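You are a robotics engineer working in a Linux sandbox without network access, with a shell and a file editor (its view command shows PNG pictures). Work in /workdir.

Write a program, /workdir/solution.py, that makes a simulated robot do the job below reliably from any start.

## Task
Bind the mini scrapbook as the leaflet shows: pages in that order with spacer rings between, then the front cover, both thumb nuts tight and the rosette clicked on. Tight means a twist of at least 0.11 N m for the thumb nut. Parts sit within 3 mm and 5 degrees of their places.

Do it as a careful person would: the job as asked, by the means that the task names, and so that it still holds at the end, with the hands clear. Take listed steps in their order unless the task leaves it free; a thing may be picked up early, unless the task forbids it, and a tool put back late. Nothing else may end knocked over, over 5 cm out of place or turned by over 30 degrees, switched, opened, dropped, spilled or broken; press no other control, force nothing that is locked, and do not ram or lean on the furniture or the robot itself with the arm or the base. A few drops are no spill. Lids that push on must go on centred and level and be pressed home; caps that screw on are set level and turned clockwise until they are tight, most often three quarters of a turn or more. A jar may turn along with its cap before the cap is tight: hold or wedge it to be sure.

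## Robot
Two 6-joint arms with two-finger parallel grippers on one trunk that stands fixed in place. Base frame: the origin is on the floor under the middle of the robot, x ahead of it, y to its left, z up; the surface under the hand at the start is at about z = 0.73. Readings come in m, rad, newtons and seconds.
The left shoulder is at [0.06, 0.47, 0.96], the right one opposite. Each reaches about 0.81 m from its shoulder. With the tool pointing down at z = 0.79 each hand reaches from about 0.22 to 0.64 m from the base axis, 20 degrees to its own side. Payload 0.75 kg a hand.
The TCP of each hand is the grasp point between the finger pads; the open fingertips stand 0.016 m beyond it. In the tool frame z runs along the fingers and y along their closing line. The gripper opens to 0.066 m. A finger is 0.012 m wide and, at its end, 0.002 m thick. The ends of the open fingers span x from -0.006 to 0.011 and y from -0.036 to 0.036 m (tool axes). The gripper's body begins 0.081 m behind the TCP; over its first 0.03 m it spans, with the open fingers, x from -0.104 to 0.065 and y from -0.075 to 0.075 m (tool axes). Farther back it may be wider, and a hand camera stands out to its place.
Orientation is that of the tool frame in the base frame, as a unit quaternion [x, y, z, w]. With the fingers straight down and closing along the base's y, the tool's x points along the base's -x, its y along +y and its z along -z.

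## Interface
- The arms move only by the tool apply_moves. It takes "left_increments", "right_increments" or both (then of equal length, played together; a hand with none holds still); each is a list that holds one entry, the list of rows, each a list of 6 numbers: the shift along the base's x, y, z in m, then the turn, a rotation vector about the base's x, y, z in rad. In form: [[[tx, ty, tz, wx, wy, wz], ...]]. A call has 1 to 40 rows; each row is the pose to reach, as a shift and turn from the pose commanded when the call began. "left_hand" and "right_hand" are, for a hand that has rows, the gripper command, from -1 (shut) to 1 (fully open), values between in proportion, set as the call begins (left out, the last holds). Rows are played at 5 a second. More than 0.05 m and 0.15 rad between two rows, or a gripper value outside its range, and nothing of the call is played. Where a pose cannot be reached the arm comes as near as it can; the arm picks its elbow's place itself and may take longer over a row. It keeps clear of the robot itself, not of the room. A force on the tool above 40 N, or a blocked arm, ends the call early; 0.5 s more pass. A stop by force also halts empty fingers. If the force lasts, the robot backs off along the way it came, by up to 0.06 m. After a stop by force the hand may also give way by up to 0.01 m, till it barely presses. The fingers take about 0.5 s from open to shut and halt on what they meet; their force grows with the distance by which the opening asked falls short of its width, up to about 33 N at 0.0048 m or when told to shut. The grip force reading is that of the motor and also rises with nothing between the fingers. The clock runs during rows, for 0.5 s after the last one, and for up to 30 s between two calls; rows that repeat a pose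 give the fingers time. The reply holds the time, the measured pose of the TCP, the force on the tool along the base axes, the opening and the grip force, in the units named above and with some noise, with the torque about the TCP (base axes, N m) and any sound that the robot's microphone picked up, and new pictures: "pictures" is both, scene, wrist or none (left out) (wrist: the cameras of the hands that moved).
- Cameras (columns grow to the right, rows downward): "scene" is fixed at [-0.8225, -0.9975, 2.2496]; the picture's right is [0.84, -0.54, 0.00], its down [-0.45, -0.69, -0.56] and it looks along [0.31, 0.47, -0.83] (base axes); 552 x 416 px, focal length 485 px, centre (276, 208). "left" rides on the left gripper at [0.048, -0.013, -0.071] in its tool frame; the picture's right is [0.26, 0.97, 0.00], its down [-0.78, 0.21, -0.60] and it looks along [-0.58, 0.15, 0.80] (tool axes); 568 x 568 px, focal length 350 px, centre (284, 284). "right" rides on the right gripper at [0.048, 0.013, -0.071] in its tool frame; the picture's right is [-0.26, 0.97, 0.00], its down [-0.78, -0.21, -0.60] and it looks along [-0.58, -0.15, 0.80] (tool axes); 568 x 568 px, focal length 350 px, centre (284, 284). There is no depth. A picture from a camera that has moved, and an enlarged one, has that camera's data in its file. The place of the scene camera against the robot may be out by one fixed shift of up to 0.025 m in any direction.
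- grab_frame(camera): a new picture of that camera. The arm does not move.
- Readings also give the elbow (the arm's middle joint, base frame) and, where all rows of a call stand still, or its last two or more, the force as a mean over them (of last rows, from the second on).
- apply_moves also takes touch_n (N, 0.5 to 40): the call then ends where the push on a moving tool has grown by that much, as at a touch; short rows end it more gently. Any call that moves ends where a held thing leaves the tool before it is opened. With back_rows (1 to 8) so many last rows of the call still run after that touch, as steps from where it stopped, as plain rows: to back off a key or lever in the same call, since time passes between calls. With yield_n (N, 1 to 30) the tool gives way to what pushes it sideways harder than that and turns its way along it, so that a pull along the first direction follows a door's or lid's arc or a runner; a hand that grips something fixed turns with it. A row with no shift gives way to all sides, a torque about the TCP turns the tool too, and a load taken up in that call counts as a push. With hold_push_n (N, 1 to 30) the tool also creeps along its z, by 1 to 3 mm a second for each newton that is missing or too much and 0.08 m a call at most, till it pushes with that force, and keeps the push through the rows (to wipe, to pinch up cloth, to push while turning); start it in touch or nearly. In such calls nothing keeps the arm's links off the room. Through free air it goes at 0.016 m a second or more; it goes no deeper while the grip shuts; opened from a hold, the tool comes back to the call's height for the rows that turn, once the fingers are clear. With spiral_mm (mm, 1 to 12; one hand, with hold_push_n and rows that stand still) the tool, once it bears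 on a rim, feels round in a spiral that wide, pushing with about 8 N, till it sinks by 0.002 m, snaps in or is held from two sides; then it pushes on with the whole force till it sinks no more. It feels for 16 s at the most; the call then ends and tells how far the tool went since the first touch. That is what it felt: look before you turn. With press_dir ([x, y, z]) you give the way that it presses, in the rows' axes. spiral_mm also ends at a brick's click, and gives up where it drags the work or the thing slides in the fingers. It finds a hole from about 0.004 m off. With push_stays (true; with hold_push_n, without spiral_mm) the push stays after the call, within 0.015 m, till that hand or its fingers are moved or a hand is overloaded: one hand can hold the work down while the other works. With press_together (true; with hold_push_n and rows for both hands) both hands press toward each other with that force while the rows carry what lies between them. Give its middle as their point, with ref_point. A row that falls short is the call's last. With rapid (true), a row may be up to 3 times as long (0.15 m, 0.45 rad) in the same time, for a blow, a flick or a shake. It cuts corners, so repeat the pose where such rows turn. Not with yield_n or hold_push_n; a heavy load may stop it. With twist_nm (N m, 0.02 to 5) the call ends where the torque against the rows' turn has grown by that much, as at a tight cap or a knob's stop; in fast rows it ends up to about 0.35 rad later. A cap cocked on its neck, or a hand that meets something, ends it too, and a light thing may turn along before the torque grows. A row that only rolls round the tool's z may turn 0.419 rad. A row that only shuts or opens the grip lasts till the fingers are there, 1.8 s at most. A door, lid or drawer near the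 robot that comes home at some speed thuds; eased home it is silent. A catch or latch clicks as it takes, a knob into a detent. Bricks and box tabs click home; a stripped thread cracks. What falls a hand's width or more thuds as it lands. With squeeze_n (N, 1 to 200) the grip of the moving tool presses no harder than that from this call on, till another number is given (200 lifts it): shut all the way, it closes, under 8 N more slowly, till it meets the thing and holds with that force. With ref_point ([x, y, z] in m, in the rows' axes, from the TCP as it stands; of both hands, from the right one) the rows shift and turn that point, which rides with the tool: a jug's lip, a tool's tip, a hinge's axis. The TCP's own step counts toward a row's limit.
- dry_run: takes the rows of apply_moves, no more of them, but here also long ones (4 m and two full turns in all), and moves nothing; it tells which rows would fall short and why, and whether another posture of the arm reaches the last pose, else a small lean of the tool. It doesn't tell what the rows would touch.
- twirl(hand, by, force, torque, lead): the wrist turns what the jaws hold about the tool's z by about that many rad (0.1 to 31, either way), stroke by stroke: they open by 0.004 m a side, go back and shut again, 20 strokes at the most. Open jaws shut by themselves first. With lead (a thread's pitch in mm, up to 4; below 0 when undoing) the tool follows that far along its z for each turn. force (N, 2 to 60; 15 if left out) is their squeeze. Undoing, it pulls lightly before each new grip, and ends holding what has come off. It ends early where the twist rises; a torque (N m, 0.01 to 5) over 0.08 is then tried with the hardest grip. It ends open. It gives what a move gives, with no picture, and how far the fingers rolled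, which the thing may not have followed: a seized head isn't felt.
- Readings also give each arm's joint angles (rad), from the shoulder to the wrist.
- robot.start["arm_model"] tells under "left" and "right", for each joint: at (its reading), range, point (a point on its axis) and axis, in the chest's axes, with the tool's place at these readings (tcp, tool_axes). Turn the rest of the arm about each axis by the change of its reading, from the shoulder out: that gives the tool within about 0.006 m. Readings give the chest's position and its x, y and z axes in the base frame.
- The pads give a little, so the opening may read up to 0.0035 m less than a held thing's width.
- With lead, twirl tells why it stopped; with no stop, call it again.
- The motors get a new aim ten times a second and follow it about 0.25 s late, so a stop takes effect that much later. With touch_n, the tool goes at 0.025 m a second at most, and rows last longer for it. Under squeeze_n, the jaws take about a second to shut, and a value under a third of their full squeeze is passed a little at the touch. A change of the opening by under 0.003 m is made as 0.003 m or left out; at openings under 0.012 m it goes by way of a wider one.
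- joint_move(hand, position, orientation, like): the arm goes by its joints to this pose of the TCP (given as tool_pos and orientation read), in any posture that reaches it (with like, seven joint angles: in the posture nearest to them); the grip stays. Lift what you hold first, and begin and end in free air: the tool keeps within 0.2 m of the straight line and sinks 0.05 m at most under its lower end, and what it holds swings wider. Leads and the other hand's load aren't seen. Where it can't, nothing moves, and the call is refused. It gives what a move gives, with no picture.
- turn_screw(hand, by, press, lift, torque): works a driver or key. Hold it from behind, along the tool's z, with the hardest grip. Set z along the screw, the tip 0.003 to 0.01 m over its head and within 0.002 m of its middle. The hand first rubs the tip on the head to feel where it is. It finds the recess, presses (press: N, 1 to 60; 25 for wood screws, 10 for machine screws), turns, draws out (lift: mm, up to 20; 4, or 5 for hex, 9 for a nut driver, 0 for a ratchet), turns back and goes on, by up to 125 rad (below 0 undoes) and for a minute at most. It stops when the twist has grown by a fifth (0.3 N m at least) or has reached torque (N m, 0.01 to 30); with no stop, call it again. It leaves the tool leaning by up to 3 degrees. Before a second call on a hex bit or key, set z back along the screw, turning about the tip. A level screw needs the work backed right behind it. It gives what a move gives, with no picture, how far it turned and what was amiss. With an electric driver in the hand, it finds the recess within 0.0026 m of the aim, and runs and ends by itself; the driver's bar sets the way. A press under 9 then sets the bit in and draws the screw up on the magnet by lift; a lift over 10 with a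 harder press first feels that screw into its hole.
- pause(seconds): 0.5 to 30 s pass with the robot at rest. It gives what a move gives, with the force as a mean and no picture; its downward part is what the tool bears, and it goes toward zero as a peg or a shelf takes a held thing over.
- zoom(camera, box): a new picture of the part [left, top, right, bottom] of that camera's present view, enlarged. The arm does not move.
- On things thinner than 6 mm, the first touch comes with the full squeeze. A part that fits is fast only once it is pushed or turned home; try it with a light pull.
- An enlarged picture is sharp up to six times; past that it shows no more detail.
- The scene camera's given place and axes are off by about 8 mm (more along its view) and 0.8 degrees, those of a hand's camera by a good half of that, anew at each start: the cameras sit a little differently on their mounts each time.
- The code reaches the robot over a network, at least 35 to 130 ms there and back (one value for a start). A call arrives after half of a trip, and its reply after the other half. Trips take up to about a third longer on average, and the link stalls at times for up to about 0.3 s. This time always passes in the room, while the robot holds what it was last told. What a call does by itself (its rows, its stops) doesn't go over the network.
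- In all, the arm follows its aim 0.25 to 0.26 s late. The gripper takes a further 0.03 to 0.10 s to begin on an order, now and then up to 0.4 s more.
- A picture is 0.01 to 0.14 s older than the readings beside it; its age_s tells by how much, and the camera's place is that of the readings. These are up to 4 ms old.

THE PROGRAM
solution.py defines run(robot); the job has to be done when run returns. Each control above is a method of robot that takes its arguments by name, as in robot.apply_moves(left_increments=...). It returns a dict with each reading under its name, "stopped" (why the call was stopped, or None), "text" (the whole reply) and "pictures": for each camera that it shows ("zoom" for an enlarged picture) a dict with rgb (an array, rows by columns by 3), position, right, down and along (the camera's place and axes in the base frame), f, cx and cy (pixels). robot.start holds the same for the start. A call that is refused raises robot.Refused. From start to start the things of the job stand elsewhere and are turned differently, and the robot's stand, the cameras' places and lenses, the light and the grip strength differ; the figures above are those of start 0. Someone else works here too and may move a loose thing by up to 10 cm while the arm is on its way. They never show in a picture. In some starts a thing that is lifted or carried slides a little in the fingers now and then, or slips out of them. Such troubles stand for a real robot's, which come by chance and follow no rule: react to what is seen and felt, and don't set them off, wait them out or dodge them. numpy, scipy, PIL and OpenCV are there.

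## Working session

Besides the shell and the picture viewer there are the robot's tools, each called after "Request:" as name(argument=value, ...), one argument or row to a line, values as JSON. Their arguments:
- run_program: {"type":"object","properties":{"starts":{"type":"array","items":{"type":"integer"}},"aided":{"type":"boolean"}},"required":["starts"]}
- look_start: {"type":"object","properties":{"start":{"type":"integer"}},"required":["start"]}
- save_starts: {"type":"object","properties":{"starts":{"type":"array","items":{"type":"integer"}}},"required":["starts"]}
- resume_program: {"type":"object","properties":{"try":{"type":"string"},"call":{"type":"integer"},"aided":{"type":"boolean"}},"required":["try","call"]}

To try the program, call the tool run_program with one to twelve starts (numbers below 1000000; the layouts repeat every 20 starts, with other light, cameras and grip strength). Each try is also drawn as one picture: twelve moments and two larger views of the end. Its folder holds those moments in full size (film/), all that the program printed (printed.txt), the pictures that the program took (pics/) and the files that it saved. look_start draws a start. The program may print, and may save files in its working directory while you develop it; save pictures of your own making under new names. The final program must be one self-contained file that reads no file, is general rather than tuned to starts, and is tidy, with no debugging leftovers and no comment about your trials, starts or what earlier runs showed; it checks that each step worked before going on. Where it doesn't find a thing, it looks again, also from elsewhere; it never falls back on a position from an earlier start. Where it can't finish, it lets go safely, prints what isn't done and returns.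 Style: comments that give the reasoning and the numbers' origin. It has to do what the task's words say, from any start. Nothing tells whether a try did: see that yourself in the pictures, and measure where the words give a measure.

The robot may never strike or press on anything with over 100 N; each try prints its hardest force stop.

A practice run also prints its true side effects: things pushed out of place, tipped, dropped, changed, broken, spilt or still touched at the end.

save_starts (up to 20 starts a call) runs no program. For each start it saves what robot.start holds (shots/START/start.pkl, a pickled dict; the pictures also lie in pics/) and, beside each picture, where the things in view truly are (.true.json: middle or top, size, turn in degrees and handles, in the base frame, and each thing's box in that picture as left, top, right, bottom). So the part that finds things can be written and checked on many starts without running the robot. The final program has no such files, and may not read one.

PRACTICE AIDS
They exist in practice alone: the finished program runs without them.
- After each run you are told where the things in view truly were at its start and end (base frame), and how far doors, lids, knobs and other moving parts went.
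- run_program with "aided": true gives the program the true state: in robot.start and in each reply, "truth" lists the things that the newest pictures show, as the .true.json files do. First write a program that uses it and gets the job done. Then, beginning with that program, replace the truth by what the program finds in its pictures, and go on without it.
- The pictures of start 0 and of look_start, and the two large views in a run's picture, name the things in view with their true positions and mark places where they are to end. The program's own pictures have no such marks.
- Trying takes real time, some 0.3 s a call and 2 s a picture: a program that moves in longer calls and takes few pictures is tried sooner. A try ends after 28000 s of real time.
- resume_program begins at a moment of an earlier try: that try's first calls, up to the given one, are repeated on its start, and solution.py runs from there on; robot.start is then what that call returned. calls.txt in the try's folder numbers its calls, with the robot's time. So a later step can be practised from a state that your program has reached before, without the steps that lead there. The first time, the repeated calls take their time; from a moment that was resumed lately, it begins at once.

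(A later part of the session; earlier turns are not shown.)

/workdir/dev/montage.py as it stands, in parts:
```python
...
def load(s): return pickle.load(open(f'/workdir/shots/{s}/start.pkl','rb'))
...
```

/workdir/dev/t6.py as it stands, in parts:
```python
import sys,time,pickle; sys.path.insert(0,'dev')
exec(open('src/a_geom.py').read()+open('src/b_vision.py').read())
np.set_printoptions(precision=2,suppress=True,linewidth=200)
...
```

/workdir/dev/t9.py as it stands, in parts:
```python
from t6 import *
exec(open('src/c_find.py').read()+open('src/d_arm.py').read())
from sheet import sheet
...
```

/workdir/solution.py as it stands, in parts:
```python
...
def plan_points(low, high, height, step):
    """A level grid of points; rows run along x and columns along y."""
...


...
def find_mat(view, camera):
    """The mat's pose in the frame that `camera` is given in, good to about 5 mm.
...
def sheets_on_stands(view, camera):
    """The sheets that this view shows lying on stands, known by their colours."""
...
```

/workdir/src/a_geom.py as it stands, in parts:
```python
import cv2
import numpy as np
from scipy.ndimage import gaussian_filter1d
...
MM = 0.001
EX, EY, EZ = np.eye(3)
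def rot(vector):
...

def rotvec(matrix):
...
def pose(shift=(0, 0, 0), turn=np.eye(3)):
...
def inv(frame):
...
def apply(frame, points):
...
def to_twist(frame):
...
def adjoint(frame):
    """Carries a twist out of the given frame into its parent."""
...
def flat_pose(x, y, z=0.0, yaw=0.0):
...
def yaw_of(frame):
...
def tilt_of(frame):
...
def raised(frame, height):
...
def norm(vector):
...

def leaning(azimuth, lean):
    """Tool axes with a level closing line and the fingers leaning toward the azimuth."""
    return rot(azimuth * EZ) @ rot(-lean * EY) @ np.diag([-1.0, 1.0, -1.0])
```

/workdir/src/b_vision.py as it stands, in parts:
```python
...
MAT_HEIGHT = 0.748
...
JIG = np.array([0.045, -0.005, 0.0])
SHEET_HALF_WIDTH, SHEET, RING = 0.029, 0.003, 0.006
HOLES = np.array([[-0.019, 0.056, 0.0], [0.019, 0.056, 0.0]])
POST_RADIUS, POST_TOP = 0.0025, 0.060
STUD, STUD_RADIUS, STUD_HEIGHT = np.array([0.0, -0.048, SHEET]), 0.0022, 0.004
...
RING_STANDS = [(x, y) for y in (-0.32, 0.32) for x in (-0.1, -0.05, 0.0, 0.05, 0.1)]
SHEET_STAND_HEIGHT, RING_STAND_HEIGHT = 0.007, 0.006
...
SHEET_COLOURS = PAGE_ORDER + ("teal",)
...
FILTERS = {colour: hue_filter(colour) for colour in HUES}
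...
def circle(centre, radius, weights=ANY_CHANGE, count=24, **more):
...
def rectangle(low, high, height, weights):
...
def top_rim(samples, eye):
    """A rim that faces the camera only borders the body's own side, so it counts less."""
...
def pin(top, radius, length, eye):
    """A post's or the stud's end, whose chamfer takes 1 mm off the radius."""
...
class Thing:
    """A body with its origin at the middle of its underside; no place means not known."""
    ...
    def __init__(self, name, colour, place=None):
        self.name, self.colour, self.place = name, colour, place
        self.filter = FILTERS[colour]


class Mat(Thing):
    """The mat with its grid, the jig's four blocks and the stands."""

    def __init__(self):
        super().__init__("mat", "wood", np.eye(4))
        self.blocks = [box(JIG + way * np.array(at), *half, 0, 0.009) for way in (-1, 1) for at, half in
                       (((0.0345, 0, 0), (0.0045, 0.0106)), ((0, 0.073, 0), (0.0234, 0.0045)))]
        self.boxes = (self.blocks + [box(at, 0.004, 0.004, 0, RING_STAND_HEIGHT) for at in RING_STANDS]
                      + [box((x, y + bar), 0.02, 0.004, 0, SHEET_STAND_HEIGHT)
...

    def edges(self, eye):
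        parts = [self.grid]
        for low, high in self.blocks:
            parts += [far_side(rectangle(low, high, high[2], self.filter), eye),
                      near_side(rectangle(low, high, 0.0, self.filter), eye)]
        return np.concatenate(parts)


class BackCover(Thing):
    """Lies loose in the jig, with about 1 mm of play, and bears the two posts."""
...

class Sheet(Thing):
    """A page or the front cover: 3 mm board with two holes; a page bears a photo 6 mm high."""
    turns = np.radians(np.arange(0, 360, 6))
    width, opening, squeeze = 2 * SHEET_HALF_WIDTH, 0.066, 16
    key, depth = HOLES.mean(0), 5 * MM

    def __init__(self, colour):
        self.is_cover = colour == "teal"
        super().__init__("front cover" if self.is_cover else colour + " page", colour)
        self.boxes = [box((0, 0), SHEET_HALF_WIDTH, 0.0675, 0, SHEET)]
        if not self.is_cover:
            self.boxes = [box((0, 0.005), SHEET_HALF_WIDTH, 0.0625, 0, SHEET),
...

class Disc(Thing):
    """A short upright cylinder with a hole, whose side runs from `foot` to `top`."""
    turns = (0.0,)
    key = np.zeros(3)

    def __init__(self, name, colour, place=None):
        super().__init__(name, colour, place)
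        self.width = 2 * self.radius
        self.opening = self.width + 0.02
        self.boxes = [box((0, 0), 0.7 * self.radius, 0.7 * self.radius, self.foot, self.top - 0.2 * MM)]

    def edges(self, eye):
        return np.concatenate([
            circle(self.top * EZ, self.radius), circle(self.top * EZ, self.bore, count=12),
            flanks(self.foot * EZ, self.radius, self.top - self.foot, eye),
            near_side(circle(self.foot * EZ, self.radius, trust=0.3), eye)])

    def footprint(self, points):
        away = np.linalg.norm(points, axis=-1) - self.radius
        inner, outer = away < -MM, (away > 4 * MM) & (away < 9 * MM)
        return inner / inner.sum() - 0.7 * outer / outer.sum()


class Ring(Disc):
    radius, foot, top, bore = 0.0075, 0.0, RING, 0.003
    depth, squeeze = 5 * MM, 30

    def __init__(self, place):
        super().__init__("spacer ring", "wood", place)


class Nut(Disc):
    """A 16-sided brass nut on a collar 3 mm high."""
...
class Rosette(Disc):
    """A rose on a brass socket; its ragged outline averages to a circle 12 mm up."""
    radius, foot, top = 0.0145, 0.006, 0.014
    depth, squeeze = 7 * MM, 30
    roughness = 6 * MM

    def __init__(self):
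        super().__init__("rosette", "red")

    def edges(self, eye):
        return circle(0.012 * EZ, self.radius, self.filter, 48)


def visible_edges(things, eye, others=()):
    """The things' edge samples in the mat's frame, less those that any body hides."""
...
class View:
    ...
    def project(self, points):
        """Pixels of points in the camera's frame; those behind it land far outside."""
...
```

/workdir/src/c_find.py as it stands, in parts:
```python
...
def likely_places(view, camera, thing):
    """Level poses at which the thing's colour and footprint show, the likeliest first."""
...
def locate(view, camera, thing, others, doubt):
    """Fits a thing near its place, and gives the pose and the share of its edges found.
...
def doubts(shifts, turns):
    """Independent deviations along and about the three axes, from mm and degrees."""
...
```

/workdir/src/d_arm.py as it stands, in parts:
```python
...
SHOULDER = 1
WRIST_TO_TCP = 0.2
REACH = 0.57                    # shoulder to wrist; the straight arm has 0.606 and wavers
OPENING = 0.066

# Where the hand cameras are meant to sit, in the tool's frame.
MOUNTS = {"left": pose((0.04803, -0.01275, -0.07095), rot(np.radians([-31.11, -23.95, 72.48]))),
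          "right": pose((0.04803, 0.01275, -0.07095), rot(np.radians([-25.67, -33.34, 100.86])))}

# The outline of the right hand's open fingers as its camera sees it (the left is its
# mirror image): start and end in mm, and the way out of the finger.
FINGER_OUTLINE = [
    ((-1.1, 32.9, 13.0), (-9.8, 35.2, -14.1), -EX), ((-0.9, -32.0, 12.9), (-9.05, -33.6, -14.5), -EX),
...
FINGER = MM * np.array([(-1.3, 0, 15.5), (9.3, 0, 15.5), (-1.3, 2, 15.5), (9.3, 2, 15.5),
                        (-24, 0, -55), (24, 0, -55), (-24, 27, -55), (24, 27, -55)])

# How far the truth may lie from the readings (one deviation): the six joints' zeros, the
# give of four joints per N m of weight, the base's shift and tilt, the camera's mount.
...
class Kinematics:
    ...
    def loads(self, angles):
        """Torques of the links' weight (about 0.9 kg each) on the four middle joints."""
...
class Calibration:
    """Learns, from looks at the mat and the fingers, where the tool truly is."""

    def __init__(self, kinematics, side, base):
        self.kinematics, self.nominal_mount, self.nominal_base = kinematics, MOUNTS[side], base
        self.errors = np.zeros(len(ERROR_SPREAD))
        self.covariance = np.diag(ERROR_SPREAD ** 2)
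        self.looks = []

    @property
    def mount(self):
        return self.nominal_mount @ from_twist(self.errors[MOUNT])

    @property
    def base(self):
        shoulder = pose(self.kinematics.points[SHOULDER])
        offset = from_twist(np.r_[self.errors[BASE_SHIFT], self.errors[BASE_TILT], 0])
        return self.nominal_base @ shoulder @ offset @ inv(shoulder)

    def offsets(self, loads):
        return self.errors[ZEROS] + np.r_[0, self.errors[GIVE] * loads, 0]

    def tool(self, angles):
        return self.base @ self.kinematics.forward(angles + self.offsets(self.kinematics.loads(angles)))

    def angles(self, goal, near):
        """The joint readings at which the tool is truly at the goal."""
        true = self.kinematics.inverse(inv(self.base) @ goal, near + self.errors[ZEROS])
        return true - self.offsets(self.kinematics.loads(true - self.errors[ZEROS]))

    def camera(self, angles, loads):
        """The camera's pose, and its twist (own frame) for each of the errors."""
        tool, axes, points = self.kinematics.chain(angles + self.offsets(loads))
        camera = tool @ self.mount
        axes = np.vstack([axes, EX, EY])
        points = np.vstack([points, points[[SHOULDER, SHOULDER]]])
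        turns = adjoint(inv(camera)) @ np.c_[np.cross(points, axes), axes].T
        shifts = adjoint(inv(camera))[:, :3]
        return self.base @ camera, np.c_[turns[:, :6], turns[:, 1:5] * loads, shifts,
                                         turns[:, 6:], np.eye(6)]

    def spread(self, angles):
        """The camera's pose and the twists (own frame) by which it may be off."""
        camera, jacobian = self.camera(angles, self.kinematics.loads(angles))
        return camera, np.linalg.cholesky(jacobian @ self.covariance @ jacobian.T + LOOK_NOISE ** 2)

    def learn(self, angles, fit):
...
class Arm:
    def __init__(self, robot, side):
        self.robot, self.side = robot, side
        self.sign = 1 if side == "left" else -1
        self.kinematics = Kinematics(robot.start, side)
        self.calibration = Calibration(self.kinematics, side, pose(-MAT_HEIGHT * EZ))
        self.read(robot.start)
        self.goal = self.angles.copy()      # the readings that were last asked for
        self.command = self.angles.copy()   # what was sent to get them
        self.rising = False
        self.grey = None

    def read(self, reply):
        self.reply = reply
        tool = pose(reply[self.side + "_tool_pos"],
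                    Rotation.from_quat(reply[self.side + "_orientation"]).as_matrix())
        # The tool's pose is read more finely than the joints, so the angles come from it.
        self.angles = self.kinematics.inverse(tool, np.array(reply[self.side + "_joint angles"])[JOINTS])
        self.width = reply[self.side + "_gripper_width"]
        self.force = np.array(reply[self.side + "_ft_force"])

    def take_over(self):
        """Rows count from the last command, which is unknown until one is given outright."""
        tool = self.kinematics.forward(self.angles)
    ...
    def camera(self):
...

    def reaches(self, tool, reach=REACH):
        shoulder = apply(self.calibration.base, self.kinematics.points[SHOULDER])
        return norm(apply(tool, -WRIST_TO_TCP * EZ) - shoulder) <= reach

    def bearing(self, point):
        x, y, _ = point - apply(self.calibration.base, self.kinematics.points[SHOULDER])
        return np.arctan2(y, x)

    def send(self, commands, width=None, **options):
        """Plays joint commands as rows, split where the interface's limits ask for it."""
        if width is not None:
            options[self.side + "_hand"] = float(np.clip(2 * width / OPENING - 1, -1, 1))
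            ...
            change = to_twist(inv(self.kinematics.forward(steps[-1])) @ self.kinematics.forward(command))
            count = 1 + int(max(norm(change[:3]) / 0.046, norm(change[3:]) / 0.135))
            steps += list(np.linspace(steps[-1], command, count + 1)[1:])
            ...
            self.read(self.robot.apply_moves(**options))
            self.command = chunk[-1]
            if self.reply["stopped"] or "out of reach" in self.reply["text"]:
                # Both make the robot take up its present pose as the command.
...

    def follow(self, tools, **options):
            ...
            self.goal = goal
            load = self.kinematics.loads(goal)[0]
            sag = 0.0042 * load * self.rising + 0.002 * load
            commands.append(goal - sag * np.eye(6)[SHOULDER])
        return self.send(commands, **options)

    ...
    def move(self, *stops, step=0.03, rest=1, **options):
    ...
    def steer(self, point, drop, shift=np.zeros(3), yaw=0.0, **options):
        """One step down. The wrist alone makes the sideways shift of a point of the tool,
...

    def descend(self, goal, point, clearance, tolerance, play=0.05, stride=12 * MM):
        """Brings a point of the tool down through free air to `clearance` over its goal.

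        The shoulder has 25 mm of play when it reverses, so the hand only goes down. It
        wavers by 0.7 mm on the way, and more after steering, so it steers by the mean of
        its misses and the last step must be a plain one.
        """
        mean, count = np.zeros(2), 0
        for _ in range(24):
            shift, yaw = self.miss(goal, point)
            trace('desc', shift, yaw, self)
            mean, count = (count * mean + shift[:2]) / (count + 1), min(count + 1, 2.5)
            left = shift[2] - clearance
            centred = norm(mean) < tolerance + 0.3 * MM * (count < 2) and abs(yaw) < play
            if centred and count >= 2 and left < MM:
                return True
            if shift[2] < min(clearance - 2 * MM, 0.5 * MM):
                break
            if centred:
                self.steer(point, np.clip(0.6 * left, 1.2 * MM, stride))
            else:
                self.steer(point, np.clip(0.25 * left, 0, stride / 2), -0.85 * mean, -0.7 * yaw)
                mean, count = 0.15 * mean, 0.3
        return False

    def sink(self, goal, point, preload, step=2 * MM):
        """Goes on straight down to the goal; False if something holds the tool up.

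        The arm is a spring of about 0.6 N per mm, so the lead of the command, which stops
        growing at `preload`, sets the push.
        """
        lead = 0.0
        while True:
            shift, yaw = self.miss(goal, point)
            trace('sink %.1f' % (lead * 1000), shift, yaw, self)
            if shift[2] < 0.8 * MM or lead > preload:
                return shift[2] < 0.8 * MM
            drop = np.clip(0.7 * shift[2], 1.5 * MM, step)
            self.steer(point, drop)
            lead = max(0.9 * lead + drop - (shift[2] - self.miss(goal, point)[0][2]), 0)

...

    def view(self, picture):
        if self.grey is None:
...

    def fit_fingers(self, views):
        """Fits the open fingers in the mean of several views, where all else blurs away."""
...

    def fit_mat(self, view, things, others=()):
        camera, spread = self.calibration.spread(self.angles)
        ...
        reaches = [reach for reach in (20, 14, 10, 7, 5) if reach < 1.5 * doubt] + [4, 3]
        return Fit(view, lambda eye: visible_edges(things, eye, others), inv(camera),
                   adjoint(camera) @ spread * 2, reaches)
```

```bash
cd /workdir; python3 - <<'E'
s=open('src/d_arm.py').read()
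s=s.replace('''REACH = 0.57                    # shoulder to wrist; the straight arm has 0.606 and wavers
OPENING = 0.066
''','''OPENING = 0.066
MAX_LEAN = np.radians(48)       # beyond this the hand's camera comes down to the table

# The shoulder's friction grows with its load. These are the radians, per N m of load, by
# which it hangs under its command going down, and by which the command must rise to lift it.
SAG, STICTION = 0.002, 0.0042
# How far the other joints trail their commands while they turn.
TRAIL = np.array([0.0027, 0.0, 0.004, 0.004, 0.004, 0.004])
''')
s=s.replace('''        self.grey = None

    def read''','''        self.grey = None
        self.parked = False
        self.load, self.held = None, None   # the thing in the hand, and its pose in the tool
        self.heard = ""

    def read''')
s=s.replace('''        self.force = np.array(reply[self.side + "_ft_force"])
''','''        self.force = np.array(reply[self.side + "_ft_force"])
        # Only the light roll joint bears the twist about the fingers, so it reads best.
        self.twist = -tool[:3, 2] @ reply[self.side + "_moment"]
''')
s=s.replace('''    def reaches(self, tool, reach=REACH):
        shoulder = apply(self.calibration.base, self.kinematics.points[SHOULDER])
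        return norm(apply(tool, -WRIST_TO_TCP * EZ) - shoulder) <= reach

    def bearing(self, point):
        x, y, _ = point - apply(self.calibration.base, self.kinematics.points[SHOULDER])
        return np.arctan2(y, x)

    def send(self, commands, width=None, **options):
        """Plays joint commands as rows, split where the interface's limits ask for it."""
''','''    @property
    def shoulder(self):
        return apply(self.calibration.base, self.kinematics.points[SHOULDER])

    @property
    def holding(self):
        """The pads give by up to 3.5 mm; a thing that has turned in them reads otherwise."""
        return self.load is not None and -4.5 * MM < self.width - self.load.width < 2 * MM

    def reaches(self, tool, slack=0.0):
        """The straight arm has 0.606 m to the wrist and wavers, so it is stretched that
        far only where the hand already leans a lot."""
        reach = min(0.565 + 0.04 * (np.pi - tilt_of(tool)) + slack, 0.599)
        return norm(apply(tool, -WRIST_TO_TCP * EZ) - self.shoulder) <= reach

    def can_take(self, tool):
        """Whether the joints have that pose, with room to steer."""
        angles = self.calibration.angles(tool, np.array([self.bearing(tool[:3, 3]), 0.5, 1.3, 0, 1.2, 0]))
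        low, high = self.kinematics.limits.T
        return (np.abs(to_twist(inv(tool) @ self.calibration.tool(angles))).max() < 0.002
                and (angles > low + 0.1).all() and (angles < high - 0.1).all() and angles[4] > 0.25)

    def bearing(self, point):
        x, y, _ = point - self.shoulder
        return np.arctan2(y, x)

    def send(self, commands, width=None, **options):
        """Plays joint commands as rows, split where the interface's limits ask for it."""
        longest = 0.92 * np.array([0.05, 0.15]) * (3 if options.get("rapid") else 1)
''')
s=s.replace("int(max(norm(change[:3]) / 0.046, norm(change[3:]) / 0.135))","int(max(norm(change[:3]) / longest[0], norm(change[3:]) / longest[1]))")
s=s.replace('''            self.command = chunk[-1]
''','''            self.command, self.parked = chunk[-1], False
            self.heard += self.reply["text"]
''')
s=s.replace('''            load = self.kinematics.loads(goal)[0]
            sag = 0.0042 * load * self.rising + 0.002 * load
''','''            sag = (SAG + STICTION * self.rising) * self.kinematics.loads(goal)[0]
''')
i=s.index('    def descend'); j=s.index('    def view(self')
s=s[:i]+'''    def descend(self, goal, point, clearance, tolerance, play=0.05, stride=12 * MM):
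        """Brings a point of the tool down through free air to `clearance` over its goal.

        The shoulder has 25 mm of play when it reverses, so the hand only goes down. It
        wavers by 0.7 mm on the way, and more after steering, so it steers by the mean of
        its misses. False if it ends over 1 mm beyond the tolerance.
        """
        mean, count = np.zeros(2), 0
        for _ in range(16):
            shift, yaw = self.miss(goal, point)
            trace('desc', shift, yaw, self)
            mean, count = (count * mean + shift[:2]) / (count + 1), min(count + 1, 2)
            left = shift[2] - clearance
            centred = norm(mean) < tolerance + 0.02 * max(left, 0) and abs(yaw) < play
            if left < (MM if centred else -1.5 * MM):
                break
            if centred:
                moved = self.steer(point, np.clip(0.7 * left, 1.2 * MM, stride))
            else:
                moved = self.steer(point, np.clip(0.35 * left, 0, stride / 2), -0.85 * mean, -0.7 * yaw)
                mean, count = 0.15 * mean, 0.4
            if not moved:
                return False
        return norm(mean) < tolerance + MM and left < 3 * MM

    def sink(self, goal, point, preload, step):
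        """Goes on straight down to the goal; False if something holds the tool up.

        The arm is a spring of about 0.6 N per mm, so the lead of the command, which stops
        growing at `preload`, sets the push.
        """
        lead = 0.0
        for _ in range(20):
            shift, yaw = self.miss(goal, point)
            trace('sink %.1f' % (lead * 1000), shift, yaw, self)
            drop = np.clip(0.75 * shift[2], 1.5 * MM, step)
            if shift[2] < 0.8 * MM or lead > preload or not self.steer(point, drop):
                break
            lead = max(0.9 * lead + drop - (shift[2] - self.miss(goal, point)[0][2]), 0)
        return shift[2] < 0.8 * MM

    def set_width(self, width, **options):
        """A row that stands still lasts until the fingers are there."""
        self.send([self.command] * 2, width, **options)
        self.goal = self.angles

    def swing(self, centre, pad):
        """Joint readings that turn the jaws clockwise about the upright through `centre`.

        The hand has to lean to reach the posts, so the wrist goes round as well. It leans up
        to 11 degrees more at the stroke's ends, which keeps the sticky shoulder still; the
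        pads pivot on the nut by that much.
        """
        leans, stroke = np.linspace(0, 0.7, 15), {}
        for way in (1, -1):
            for count in range(11):
                azimuth, options = self.bearing(centre) + way * count * 0.125, []
                for lean in leans:
                    tool = pose(centre, leaning(azimuth, lean)) @ pose(-pad)
                    if self.reaches(tool, slack=1):
                        options.append(np.r_[self.calibration.angles(tool, self.angles), lean])
                # The more the hand leans, the farther back the shoulder stands.
                back = np.maximum.accumulate([self.angles[SHOULDER] - angles[SHOULDER] for angles in options])
                if not options or count and back[-1] < 0:
                    break
                *stroke[-way * count], lean = (np.interp(0, back, joint) for joint in np.transpose(options))
                if way == 1 and count == 0:
                    leans = np.linspace(max(lean - 0.03, 0), lean + 0.19, 6)
        return np.array([stroke[count] for count in sorted(stroke)])

    def picture(self, points=None):
        """The hand camera's view, enlarged round the given points if that gains anything."""
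        if points is not None:
            pixels = self.lens.project(apply(inv(self.camera), points))
            low, high = pixels.min(0).clip(0), np.minimum(pixels.max(0), self.lens.size)
            # Enlarging shows no more detail past six times.
            side = int(max((high - low).max() + 40, self.lens.size[0] / 6))
            if side < 0.7 * self.lens.size[0]:
                left, top = ((low + high - side) / 2).clip(0, self.lens.size - side).astype(int).tolist()
                reply = self.robot.zoom(camera=self.side, box=[left, top, left + side, top + side])
                return self.view(reply["pictures"]["zoom"])
        return self.view(self.robot.grab_frame(camera=self.side)["pictures"][self.side])

'''+s[j:]
s=s.replace('''        self.grey = None
        self.parked''','''        self.grey = None
        self.lens = self.view(robot.start["pictures"][side])
        self.parked''')
s=s.replace('''    def fit_mat(self, view, things, others=()):''','''    def fit_mat(self, view, things):''').replace("visible_edges(things, eye, others), inv(camera),\n                   adjoint(camera)","visible_edges(things, eye), inv(camera),\n                   adjoint(camera)")
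s=s.replace('''# How far the truth may lie from the readings''','''

def hand_points(width):
    """Points on the outside of the fingers and on the face of the gripper's body."""
    fingers = [(FINGER[index] + share * (FINGER[index + 4] - FINGER[index]) + width / 2 * EY) * (1, side, 1)
               for index in range(4) for share in (0, 0.1, 0.2, 0.35, 0.5, 0.75, 1) for side in (-1, 1)]
    body = [(x, y, -0.081) for x in np.linspace(-0.104, 0.065, 10) for y in np.linspace(-0.075, 0.075, 9)]
    return np.array(fingers + body)


# How far the truth may lie from the readings''').replace(")])\n\n\n\ndef hand_points",")])\n\n\ndef hand_points")
open('src/d_arm.py','w').write(s)

s=open('src/b_vision.py').read()
s=s.replace('''        self.name, self.colour, self.place = name, colour, place
        self.filter = FILTERS[colour]
''','''        self.name, self.colour, self.place = name, colour, place
        self.filter = FILTERS[colour]

    def corners(self, place):
        return apply(place, np.array([*product(*self.boxes[0].T)]))

    def distance(self, points):
        """From each of the points, which are given in the mat's frame."""
        local = apply(inv(self.place), points)
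        return np.min([np.linalg.norm(np.maximum(low - local, local - high).clip(0), axis=-1)
                       for low, high in self.boxes], axis=0)
''')
s=s.replace('''class Sheet(Thing):''','''class Part(Thing):
    """A thing to be put on the book: its `key` point goes over a pin's tip, `lead_in` above
    its seat, and once it has sunk by `entry` it is surely on the pin."""
    carrier, slot, lead_in = None, None, None
    entry = 5 * MM

    def assign(self, carrier, slot, tip):
        self.carrier, self.slot, self.lead_in = carrier, pose(slot), tip - slot[2]
        return self

    @property
    def seat(self):
        return self.carrier.place @ self.slot

    def grip(self, sign, lean):
        """The tool's pose in the part's frame; the fingertips end `depth` under the pads'
        point. The tips are 10 mm wide and lie 3.5 mm to one side of the tool's axis."""
        point, azimuth = self.hold(sign)
        pad = np.array([3.5 * MM, 0, 16 * MM - (self.depth - 6.5 * MM * np.sin(lean)) / np.cos(lean)])
        return pose(point, leaning(azimuth, lean)) @ pose(-pad)


class Sheet(Part):''').replace("class Disc(Thing)","class Disc(Part)")
s=s.replace("2 * SHEET_HALF_WIDTH, 0.066, 16","2 * SHEET_HALF_WIDTH, 0.066, 20")
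s=s.replace('''    def edges(self, eye):
        parts = [top_rim(rectangle(*self.boxes[0]''','''    def hold(self, sign):
        """Edge to edge near the holes, and for the right hand just clear of the jig's blocks."""
        return np.array([0, 0.05 if sign > 0 else 0.034, SHEET / 2]), -sign * np.pi / 2

    def edges(self, eye):
        parts = [top_rim(rectangle(*self.boxes[0]''')
s=s.replace('''    def edges(self, eye):
        return np.concatenate([
            circle(self.top''','''    def hold(self, sign):
        return (self.foot + self.top) / 2 * EZ, 0.0

    def edges(self, eye):
        return np.concatenate([
            circle(self.top''')
s=s.replace('''    depth, squeeze = 5 * MM, 30

    def __init__(self):
        super().__init__("thumb''','''    depth, squeeze, entry = 5 * MM, 30, 3.5 * MM

    def __init__(self):
        super().__init__("thumb''').replace("depth, squeeze = 7 * MM, 30","depth, squeeze, entry = 7 * MM, 30, 2 * MM")
open('src/b_vision.py','w').write(s)
s=open('src/a_geom.py').read()
s=s.replace("import cv2\n","from itertools import product\n\nimport cv2\n").replace('''def leaning(''','''def level(frame):
    return flat_pose(*frame[:3, 3], yaw_of(frame))


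def leaning(''')
open('src/a_geom.py','w').write(s)
E
rm src/f_work.py
cat > src/e_job.py <<'E'
# ---------------------------------------------------------------------------
# The job
# ---------------------------------------------------------------------------
TRAVEL = 0.105      # TCP height at which fingers and load clear the posts by 25 mm
APPROACH = 0.03     # moves end this far above a goal, since they may be 10 mm off
SEEN = 0.6          # share of a thing's edges that a fit must find; absent things get 0.25

# The robot's own platform in its base frame, as it shows in the pictures.
PLATFORM = Thing("platform", "wood")
PLATFORM.boxes = [np.array([(-1, -1, 0), (0.19, 1, 0.835)])]

# How a part may shift between the pads, in the tool's frame and about the pads' point: it
# slides across the camera's line of sight, pivots, and slides along that line.
SLIP = adjoint(pose((3.5 * MM, 0, 0.012), rot(-0.5 * EY))) @ doubts((2, 0.2, 2), (0.5, 4, 0.5))
SLIP = SLIP[:, [0, 4, 2, 1, 3, 5]]

# Where to aim, in mm outward and sideways, at one try after another. A hand that meets
# something is pushed outward, so it begins a little inward.
TRIES = MM * np.array([(-0.3, 0, 0), (-0.3, 0, 0), (-1.1, 0, 0), (0.6, 0, 0),
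                       (-0.3, 0.8, 0), (-0.3, -0.8, 0), (-1.8, 0, 0), (1.3, 0, 0)])


class Unfinished(Exception):
    """A step could not be done."""


class Bench:
    """The two arms, what they know of the kit, and their ways of looking and moving."""

    def __init__(self, robot):
        self.robot = robot
        self.left, self.right = Arm(robot, "left"), Arm(robot, "right")
        self.arms = self.right, self.left
        self.mat, self.back = Mat(), BackCover()
        self.sheets = [Sheet(colour) for colour in SHEET_COLOURS]
        self.rings = [Ring(flat_pose(x, y, RING_STAND_HEIGHT)) for x, y in RING_STANDS]
        self.nuts, self.rosette = [Nut(), Nut()], Rosette()

    def things(self, but=None):
        things = (self.mat, self.back, *self.sheets, *self.rings, *self.nuts, self.rosette)
        return [thing for thing in things if thing.place is not None and thing is not but]

    def other(self, arm):
        return self.left if arm is self.right else self.right

    def nearest(self, point):
        return min(self.arms, key=lambda arm: norm(point - arm.shoulder))

    def room(self, arm, tool, width, but):
        """The least distance from the hand to the platform or any thing but one."""
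        points = apply(tool, hand_points(width))
        PLATFORM.place = arm.calibration.base
        return min(thing.distance(points).min() for thing in (PLATFORM, *self.things(but)))

    def over(self, arm, point, azimuth, lean=0.0):
        """The tool at a point, leaning at least as asked and as far as the reach needs."""
        while lean < MAX_LEAN and not arm.reaches(pose(point, leaning(azimuth, lean))):
            lean += 0.02
        return pose(point, leaning(azimuth, lean))

    def travel(self, arm, goal, height=TRAVEL, **options):
        """Up, across and down, once the other arm is out of the way."""
        if not self.other(arm).parked:
            self.park(self.other(arm))
        return arm.move(*self.arch(arm.aim, goal, height), **options)

    @staticmethod
    def arch(start, goal, height):
        if norm((start - goal)[:3, 3] * (1, 1, 0)) < 0.015:
            height = min(height, max(start[2, 3], goal[2, 3] + 0.015))
        return [raised(end, height - end[2, 3]) for end in (start, goal) if end[2, 3] < height] + [goal]

    def park(self, arm):
        """Over the arm's own end of the table, well clear of the other's work."""
        goal = arm.calibration.base @ pose((0.33, 0.36 * arm.sign, MAT_HEIGHT + 0.17),
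                                           leaning(-0.4 * arm.sign, 0.0))
        for _ in range(3):
            if arm.move(*self.arch(arm.aim, goal, TRAVEL), step=0.045, rest=0):
                break
        arm.parked = True

    def find_kit(self, arm):
        """Looks for the mat from above until the sheets on this side are seen with it."""
        for x, y in ((0.30, 0.2), (0.36, 0.2), (0.26, 0.28), (0.30, 0.12), (0.40, 0.28), (0.24, 0.15)):
            self.travel(arm, pose((x, y * arm.sign, 0.23), leaning(0.0, 0.0)), step=0.045, rest=2)
            arm.grey = None
            view = arm.picture()
            if not arm.calibration.looks:
                fingers = arm.fit_fingers([arm.lens, view])
                if fingers.support < 0.8:
                    continue
                arm.calibration.learn(None, fingers)
            mat = find_mat(view, raised(arm.camera, MAT_HEIGHT))
            places = sheets_on_stands(view, inv(mat) @ raised(arm.camera, MAT_HEIGHT))
            sheets = [sheet for sheet in self.sheets
                      if sheet.colour in places and places[sheet.colour][1, 3] * arm.sign > 0]
            if len(sheets) >= 2:
                for sheet in sheets:
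                    sheet.place = places[sheet.colour]
                arm.calibration.nominal_base = inv(mat)
                fit = arm.fit_mat(view, self.things())
                if fit.support > 0.5:
                    arm.calibration.learn(arm.angles, fit)
                    return
                arm.calibration.nominal_base = pose(-MAT_HEIGHT * EZ)
        raise Unfinished("the kit was not found")

    def survey(self, arm):
        """Learns the arm's errors from the kit, seen from postures like those of the work."""
        for x, y, z, turn, lean in ((-0.04, 0.12, 0.17, 0, 0), (-0.10, 0.22, 0.09, 40, 0),
                                    (-0.10, 0.30, 0.07, 0, 15), (0.05, 0.29, 0.08, -40, 25),
                                    (0.04, 0.20, 0.09, 0, 10), (-0.07, 0.03, 0.10, 0, 0),
                                    (0.01, 0.03, 0.11, -35, 25), (0.01, 0.03, 0.11, 25, 25)):
            point = np.array([x, y * arm.sign, z])
            azimuth = arm.bearing(point) + np.radians(turn) * arm.sign
            self.travel(arm, self.over(arm, point, azimuth, np.radians(lean)), z, step=0.045, rest=2)
            fit = arm.fit_mat(arm.picture(), self.things())
            if fit.support > 0.5 and fit.count > 60:
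                arm.calibration.learn(arm.angles, fit)
        if len(arm.calibration.looks) < 6:
            raise Unfinished(f"the {arm.side} hand's camera does not make out the mat")

    def see(self, arm, view, thing, guess, doubt):
        """Takes up the thing's place if the view shows it near the guess."""
        known, thing.place = thing.place, guess
        place, support = locate(view, arm.camera, thing, self.things(but=thing), doubt)
        trace('see %s %.2f' % (thing.name, support), to_twist(inv(guess) @ place)[:3], tilt_of(place), arm)
        thing.place = place if support > SEEN else known
        return support > SEEN

    def see_posts(self, arm, view):
        """The back cover shifts in the jig's play as things go on."""
        return self.see(arm, view, self.back, pose(JIG), doubts((1.2, 1.2, 0.2), (0.1, 0.1, 0.8)))

    def resting(self, thing, place, eye):
        """Slides a place along the line of sight on to the highest top that would bear it."""
        tops = [(other.place[2, 3] + high[2], other) for other in self.things(but=thing)
                if isinstance(other, Sheet) for _, high in other.boxes]
        for height, other in sorted(tops, key=lambda top: -top[0]):
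            point = place[:3, 3] + (eye - place[:3, 3]) * height / eye[2]
            if other.distance(point) < MM:
                return pose(point, place[:3, :3])
        return place

    def search(self, thing):
        """Looks over the whole mat for a part, beginning where it was last known to be."""
        last = np.array([-0.075, 0, 0]) if thing.place is None else thing.place[:3, 3]
        thing.place = None
        spots = [np.array([x, y, 0.0]) for x in (-0.06, 0.08) for y in (-0.3, -0.15, 0.0, 0.15, 0.3)]
        spots.sort(key=lambda spot: norm(spot - last))
        for turn, spot in product((0, 0.9), [last * (1, 1, 0)] + spots):
            arm = self.nearest(spot) if not turn or abs(spot[1]) > 0.1 else self.other(self.nearest(spot))
            azimuth = arm.bearing(spot) - turn * arm.sign * (abs(spot[1]) > 0.1)
            point = spot + rot(azimuth * EZ) @ (-0.02, 0, 0.16)
            self.travel(arm, self.over(arm, point, azimuth), step=0.045, rest=2, width=OPENING)
            if self.recognise(arm, thing):
                return
        raise Unfinished(f"the {thing.name} is nowhere to be seen")

    def recognise(self, arm, thing):
        """Tries the patches of the thing's colour in view for its shape, enlarged."""
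        twins = [other for other in self.things() if other.name == thing.name]
        guesses = [self.resting(thing, place, arm.camera[:3, 3])
                   for place in likely_places(arm.picture(), arm.camera, thing)]
        guesses = [guess for guess in guesses if not any(
            other.distance(apply(guess, 3 * MM * EZ)) < 5 * MM for other in twins)]
        guesses.sort(key=lambda guess: self.mat.distance(guess[:3, 3]) < 5 * MM)
        for guess in guesses[:5]:
            view = arm.picture(thing.corners(guess))
            for lift in (0, 6 * MM):    # on the mat, or on a stand
                eye = arm.camera[:3, 3]
                lifted = pose((eye - guess[:3, 3]) * lift / eye[2]) @ guess
                if self.see(arm, view, thing, lifted, doubts((2.5, 2.5, 2), (3, 3, 3))):
                    if all(other.distance(apply(thing.place, 3 * MM * EZ)) > 3 * MM for other in twins):
                        return True
                    thing.place = None
        return False


E
cat > src/f_work.py <<'E'
class Job(Bench):
    def plan(self, part):
        """The arm, and its grip in the part's frame, that lean least and have room."""
        options = []
        for arm in self.arms:
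            if isinstance(part, Sheet):
                pairs = [(0, part.place, part.seat)]
            else:
                # A round part is taken and brought from whichever side suits.
                seat = flat_pose(*part.seat[:3, 3], arm.bearing(part.seat[:3, 3]) - 0.1 * arm.sign)
                pairs = [(turn, flat_pose(*part.place[:3, 3], arm.bearing(part.place[:3, 3]) + turn), seat)
                         for turn in np.arange(-1.5, 1.6, 0.25)]
            for turn, place, seat in pairs:
                for lean in np.arange(0.1, MAX_LEAN, 0.02):
                    grip = part.grip(arm.sign, lean)
                    tools = [end @ grip for end in (place, seat)]
                    if all(arm.reaches(raised(tool, height)) for tool in tools
                           for height in (0, TRAVEL - tool[2, 3])):
                        opening = part.width + 0.6 * (part.opening - part.width)
                        cramped = max(1 - self.room(arm, tools[0], opening, part) / 0.008, 0)
                        cost = lean + 0.05 * abs(turn) + cramped + 0.02 * self.other(arm).parked
                        options.append((cost, arm, grip, place, seat))
                        break
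        for _, arm, grip, place, seat in sorted(options, key=lambda option: option[0]):
            if arm.can_take(place @ grip) and arm.can_take(seat @ grip):
                part.place, part.slot = place, inv(part.carrier.place) @ seat
                return arm, grip
        raise Unfinished(f"the {part.name} lies out of reach")

    def pick(self, part):
        """Finds the part, takes it and lifts it; gives the arm that has it."""
        for attempt in range(8):
            if part.place is None:
                self.search(part)
            arm, grip = self.plan(part)
            planned = part.place
            self.travel(arm, raised(planned @ grip, APPROACH), step=0.04, width=part.opening)
            view = arm.picture(part.corners(planned))
            tilts = 3 if attempt else 1
            if not self.see(arm, view, part, planned, doubts((2.5, 2.5, 0.5 * tilts), (tilts, tilts, 3))):
                self.search(part)
                continue
            if not isinstance(part, Sheet):
                part.place = flat_pose(*part.place[:3, 3], yaw_of(planned))
            # The wrist alone steers only a few millimetres.
            if norm((part.place @ grip - planned @ grip)[:3, 3]) > 4 * MM:
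                continue
            point, _ = part.hold(arm.sign)
            if not arm.descend(part.place @ grip, apply(inv(grip), point), 0.5 * MM, 1.2 * MM):
                continue
            arm.set_width(0, squeeze_n=part.squeeze)
            # The jaws centre what they close on.
            held = inv(arm.tool) @ part.place
            arm.load, arm.held = part, pose(-apply(held, point)[1] * EY) @ held
            if arm.holding:
                arm.move(raised(arm.tool, APPROACH), step=0.01, rest=0)
            if arm.holding:
                self.origin, part.place = part.place, None
                return arm
            self.release(arm)
            arm.move(raised(arm.tool, max(TRAVEL / 2 - arm.tool[2, 3], 0.01)), step=0.015)
        raise Unfinished(f"the {part.name} could not be picked up")

    def release(self, arm):
        arm.set_width(min(arm.load.width + 0.012, OPENING))
        arm.load = None

    def see_load(self, arm):
        """Measures the part in the hand, which may have slid, and the pin that it goes on."""
        part = arm.load
        tips = [apply(part.seat, part.key + part.lead_in * EZ)] if part is self.rosette else \
            apply(self.back.place, HOLES + POST_TOP * EZ)
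        view = arm.picture(np.vstack([part.corners(arm.tool @ arm.held), tips]))
        seen = self.see(arm, view, part, arm.tool @ arm.held, adjoint(inv(arm.held)) @ SLIP)
        if seen:
            arm.held = inv(arm.tool) @ part.place
        part.place = arm.tool @ arm.held
        if part.carrier is self.back:
            self.see_posts(arm, view)
        else:
            self.see(arm, view, part.carrier, part.carrier.place, doubts((1, 1, 0.5), (0.3, 0.3, 1)))
        part.place = None
        return seen

    def seating(self, arm, height):
        """The tool's pose that has its load that high over the seat, as level as reach allows."""
        part = arm.load
        tool = raised(part.seat, height) @ inv(arm.held)
        pivot = pose(apply(tool @ arm.held, part.key))
        for _ in range(30):
            lean = np.pi - tilt_of(tool)
            if lean < MAX_LEAN + 0.03 and arm.reaches(raised(tool, APPROACH), slack=0.015):
                break
            way = -1 if lean < MAX_LEAN else 1
            tool = pivot @ pose(turn=rot(0.02 * way * tool[:3, 1])) @ inv(pivot) @ tool
        return tool

    def thread(self, arm):
        """Brings the part in the hand on to its pin; False if it is lost or will not go."""
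        part, unseen = arm.load, 0
        for offset in TRIES:
            top = self.seating(arm, part.lead_in)
            self.travel(arm, raised(top, 0.022), max(top[2, 3] + 0.035, TRAVEL), step=0.04)
            if not arm.holding:
                return False
            unseen += not self.see_load(arm)
            hover, top = top, self.seating(arm, part.lead_in)
            # A ring binds on the post from about 10 degrees on.
            if unseen > 2 or tilt_of(top @ arm.held) > np.radians(9):
                return False
            if norm((top - hover)[:2, 3]) > 4 * MM or norm(rotvec(top[:3, :3] @ hover[:3, :3].T)) > 0.06:
                continue
            top = pose(rot(arm.bearing(top[:3, 3]) * EZ) @ offset) @ top
            key = apply(arm.held, part.key)
            play = 0.02 if isinstance(part, Sheet) else 1
            if not arm.descend(top, key, 2.5 * MM, 0.6 * MM, play, 6 * MM):
                continue
            arm.sink(raised(top, -part.entry), key, 4.5 * MM, 4 * MM)
            # The hand also sinks if the part gives way in it, so the part itself is measured.
            if arm.holding:
                self.see_load(arm)
                miss = apply(arm.tool @ arm.held, part.key) - apply(part.seat, part.key)
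                trace('in', miss - part.lead_in * EZ, 0, arm)
                if miss[2] < part.lead_in - part.entry / 2 and norm(miss[:2]) < 3 * MM:
                    return True
        return False

    def put_down(self, arm):
        """Lays the load on the mat, or a sheet back where it came from."""
        part, place = arm.load, self.origin
        if not isinstance(part, Sheet):
            spots = plan_points((-0.1, -0.28), (0.11, 0.29), 0.0, 0.02).reshape(-1, 3)
            room = np.min([thing.distance(spots) for thing in self.things()], axis=0)
            spot = min(spots[room > min(0.03, 0.9 * room.max())], key=lambda spot: norm(spot - place[:3, 3]))
            place = flat_pose(*spot, yaw_of(place))
        tool = place @ part.grip(arm.sign, np.pi - tilt_of(arm.tool))
        lowest = min(part.corners(tool @ arm.held)[:, 2].min() - place[2, 3],
                     apply(tool, hand_points(part.width))[:, 2].min())
        tool = raised(tool, 2 * MM - lowest)
        self.travel(arm, raised(tool, APPROACH))
        arm.sink(tool, np.zeros(3), 5 * MM, 10 * MM)
        self.release(arm)
        arm.move(raised(arm.tool, APPROACH), step=0.012)
        part.place = place

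    def lower(self, arm):
        """Takes a threaded sheet or ring down the posts and lets it go; gives the tool's pose."""
        part, key = arm.load, apply(arm.held, arm.load.key)
        if isinstance(part, Sheet):
            # The first page has only 1 mm of play between the jig's blocks, 6 mm above its seat.
            tool = self.seating(arm, 2.5 * MM)
            if part.lead_in > 0.02:
                arm.sink(raised(tool, 12 * MM), key, 8 * MM, 12 * MM)
            arm.descend(tool, arm.held[:3, 3], 0, 0.6 * MM, 0.03, 5 * MM)
        else:
            # A ring slides down the last 25 mm by itself.
            tool = self.seating(arm, min(0.025, part.lead_in - 7 * MM))
            arm.sink(tool, key, 8 * MM, 12 * MM)
        self.release(arm)
        return tool

    def seated(self, arm, part, tilt=np.radians(2.5)):
        """Lifts the hand off the book and looks; None if the part is not there at all."""
        tool, seat = arm.tool, part.seat
        above = raised(tool, TRAVEL - tool[2, 3])
        # The camera looks ahead, so the hand backs off to see a sheet that lies under it.
        back = 0.06 if isinstance(part, Sheet) and arm is self.right else 0.0
        arm.move(raised(tool, min(0.03, TRAVEL - tool[2, 3])), step=0.012, rest=0) if tool[2, 3] < 0.07 else None
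        arm.move(above, pose(-back * EY) @ above, step=0.03, rest=2)
        view = arm.picture(np.vstack([part.corners(seat), apply(self.back.place, HOLES + POST_TOP * EZ)]))
        seen = self.see(arm, view, part, seat, doubts((1.5, 1.5, 2), (2, 2, 1.5))[:, [2, 0, 1, 3, 4, 5]])
        self.see_posts(arm, view)
        if not seen:
            return None
        miss = part.place[:3, 3] - seat[:3, 3]
        return norm(miss[:2]) < 3.5 * MM and miss[2] < 2 * MM and tilt_of(part.place) < tilt

    def stack(self, part):
        """Puts a sheet or a ring on the posts."""
        for _ in range(5):
            arm = self.pick(part)
            if self.thread(arm):
                tool = self.lower(arm)
            elif arm.holding:
                self.put_down(arm)
                continue
            else:
                self.release(arm)
                tool, part.place = None, self.origin
                if norm((arm.tool - part.seat)[:2, 3]) > 0.06:
                    continue
            for _ in range(3):
                seated = self.seated(arm, part, np.radians(2.5 if isinstance(part, Sheet) else 8))
                if seated:
                    return
                if seated is None or tool is None:
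                    break
                self.square(arm, part, tool)
        raise Unfinished(f"the {part.name} would not go on the posts")

    def square(self, arm, part, tool):
        """Closes the jaws once more on a part that hangs, which centres it over its seat."""
        self.travel(arm, raised(tool, APPROACH), width=min(part.width + 0.012, OPENING))
        arm.descend(tool, apply(inv(tool), part.seat[:3, 3]), 0, 0.5 * MM, 0.02, 8 * MM)
        arm.set_width(0, squeeze_n=part.squeeze)
        arm.load = part
        self.release(arm)

    def mount(self, part):
        """Gets a nut or the rosette started on its pin; gives the arm, which still holds it."""
        for _ in range(5):
            arm = self.pick(part)
            if self.thread(arm):
                return arm
            if arm.holding:
                self.put_down(arm)
            else:
                self.release(arm)
                part.place = self.origin
        raise Unfinished(f"the {part.name} would not go on")

E
cat > src/z_run.py <<'E'
    def prepare(self):
        for arm in self.arms:
            arm.take_over()
        for arm in self.arms:
            self.find_kit(arm)
            self.survey(arm)

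    def steps(self):
        """The parts in the leaflet's order, each with its seat."""
        # Of the two ways to share the posts, the one whose longer reach is shorter.
        holes = min((HOLES, HOLES[::-1]), key=lambda holes: max(
            norm(JIG + hole - arm.shoulder) for arm, hole in zip(self.arms, holes)))
        height, rings = SHEET, sorted(self.rings, key=lambda ring: ring.place[0, 3])
        for sheet in self.sheets:
            first = self.nearest(sheet.place[:3, 3]) if sheet.place is not None else self.right
            yield sheet.assign(self.back, height * EZ, POST_TOP)
            height += SHEET
            if not sheet.is_cover:
                for arm in (first, self.other(first)):
                    ring = next(ring for ring in rings if ring.carrier is None
                                and self.nearest(ring.place[:3, 3]) is arm)
                    yield ring.assign(self.back, holes[self.arms.index(arm)] + height * EZ, POST_TOP)
                height += RING
        for nut, hole in zip(self.nuts, HOLES[::-1]):
            yield nut.assign(self.back, hole + height * EZ, POST_TOP)
        yield self.rosette.assign(self.sheets[-1], STUD, SHEET + STUD_HEIGHT)
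E
cat > build.sh <<'E'
#!/bin/sh
cd /workdir; cat src/[a-z]_*.py > solution.py; if [ -n "$1" ]; then cat dev/hook.py "$@" >> solution.py; fi; python3 -m py_compile solution.py
E
cat > dev/hook.py <<'E'


import pickle, time, sys, types, traceback
np.set_printoptions(precision=1, suppress=True, linewidth=200)
LOG=open('log.txt','w',buffering=1); NOW=[0.0]; SEENT={}; NP=[0]
def log(*a): print('%6.1f'%NOW[0],*a,file=LOG)
def trace(tag, shift, turn, arm): log('  ',arm.side[0], tag, shift*1000, '%.1f'%np.degrees(turn), arm.force if tag[:3]!='see' else '')
def err(arm, goal=None):
    g = arm.aim if goal is None else goal; t = arm.tool
    return np.r_[(t[:3,3]-g[:3,3])*1000, np.degrees(rotvec(t[:3,:3]@g[:3,:3].T))]
def save(job, name):
    r = job.robot; job.robot = job.left.robot = job.right.robot = None
    pickle.dump(job, open(name, 'wb')); job.robot = job.left.robot = job.right.robot = r
def truth(rep):
    T = rep.get('truth') or []; T = T if isinstance(T, list) else T['things']
    return [(t['name'].split()[-1], t['centre'], t.get('yaw'), t.get('tilt')) for t in T if 'centre' in t]
_m = sys.modules['sol'] = types.ModuleType('sol')
for _k, _v in list(globals().items()):
    if isinstance(_v, type) and _v.__module__ == __name__: _v.__module__ = 'sol'; setattr(_m, _k, _v)
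def load_job(robot, name):
    job = pickle.load(open(name, 'rb')); job.robot = job.left.robot = job.right.robot = robot; return job
_learn = Calibration.learn
def learn(self, angles, fit):
    before = None if angles is None else self.tool(angles)
    _learn(self, angles, fit)
    if angles is not None: log('look sup %.2f n %d shift' % (fit.support, fit.count), (self.tool(angles)[:3,3]-before[:3,3])*1000)
Calibration.learn = learn
_read = Arm.read
def read(self, reply):
    _read(self, reply); NOW[0]=reply['time_s']
    for l in reply.get('text','').split('\n'):
        if not l.startswith(('time_s','left_','right_','chest')) and l.strip() and reply is not self.robot.start: log('TEXT', l[:260])
Arm.read = read
_view = Arm.view
def view(self, picture):
    v=_view(self,picture); NP[0]+=1
    ok,jpg=cv2.imencode('.jpg',v.rgb[...,::-1],[cv2.IMWRITE_JPEG_QUALITY,97])
    pickle.dump(dict(side=self.side,jpg=jpg,f=v.focal,c=v.centre,angles=self.angles,tool=self.tool,cam=self.camera,width=self.width,grey=self.grey,held=getattr(self,'held',None),t=NOW[0]),open('views.pkl','ab'))
    log('PIC',NP[0]-1); return v
Arm.view=view
class Spy:
    def __init__(s,r): s.r=r; s.start=r.start; s.Refused=r.Refused; s.last=[]
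    def __getattr__(s,k):
        f=getattr(s.r,k)
        def g(**kw):
            rep=f(**kw)
            if k in('grab_frame','zoom'):
                s.last=T=truth(rep)
                new=[t for t in T if t[0] in('page','ring','cover','nut','rosette','board','leaflet') and (t[0],tuple(t[1]),t[2],t[3]) not in SEENT]
                for t in new: SEENT[t[0],tuple(t[1]),t[2],t[3]]=1
                if new: log('TRUTH',' '.join('%s(%d,%d,%d|%d|%d)'%(t[0],*np.round(np.array(t[1])*1e3),t[2] or 0,t[3] or 0) for t in new))
            return rep
        return g
def wrap(cls,name):
    f=getattr(cls,name)
    def g(self,*a,**k):
        log('>',name,*[getattr(x,'name',getattr(x,'side','')) for x in a]); r=f(self,*a,**k)
        if name=='plan': log('  plan',r[0].side,'lean %.0f'%(180-np.degrees(tilt_of(r[1]))),'at',a[0].place[:3,3]*1e3,'yaw %.0f'%np.degrees(yaw_of(a[0].place)))
        elif name in('thread','seated','tighten','click'): log('<',name,r)
        return r
    setattr(cls,name,g)
for _n in ('plan','pick','thread','put_down','lower','seated','square','search','stack','mount','release','screw','tighten','click'):
    if hasattr(Job,_n): wrap(Job,_n)
_sw=Arm.set_width
def sw(self,w,**k): _sw(self,w,**k); log('  width %.1f -> %.1f force %.1f'%(w*1e3,self.width*1e3,self.reply[self.side+'_grasp_force']))
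Arm.set_width=sw
E
cat > dev/x6.py <<'E'
def run(robot):
    robot=Spy(robot); job=Job(robot)
    try:
        job.prepare(); save(job,'job0.pkl')
        for k,part in enumerate(job.steps()):
            if isinstance(part,Nut): break
            job.stack(part)
    except Exception: log(traceback.format_exc()); print(traceback.format_exc()[-600:])
    for a in job.arms: job.park(a)
    save(job,'job.pkl'); print('parts',k)
E
./build.sh dev/x6.py; grep -n "^def \|^class " solution.py | wc -l
```

```text
68
```

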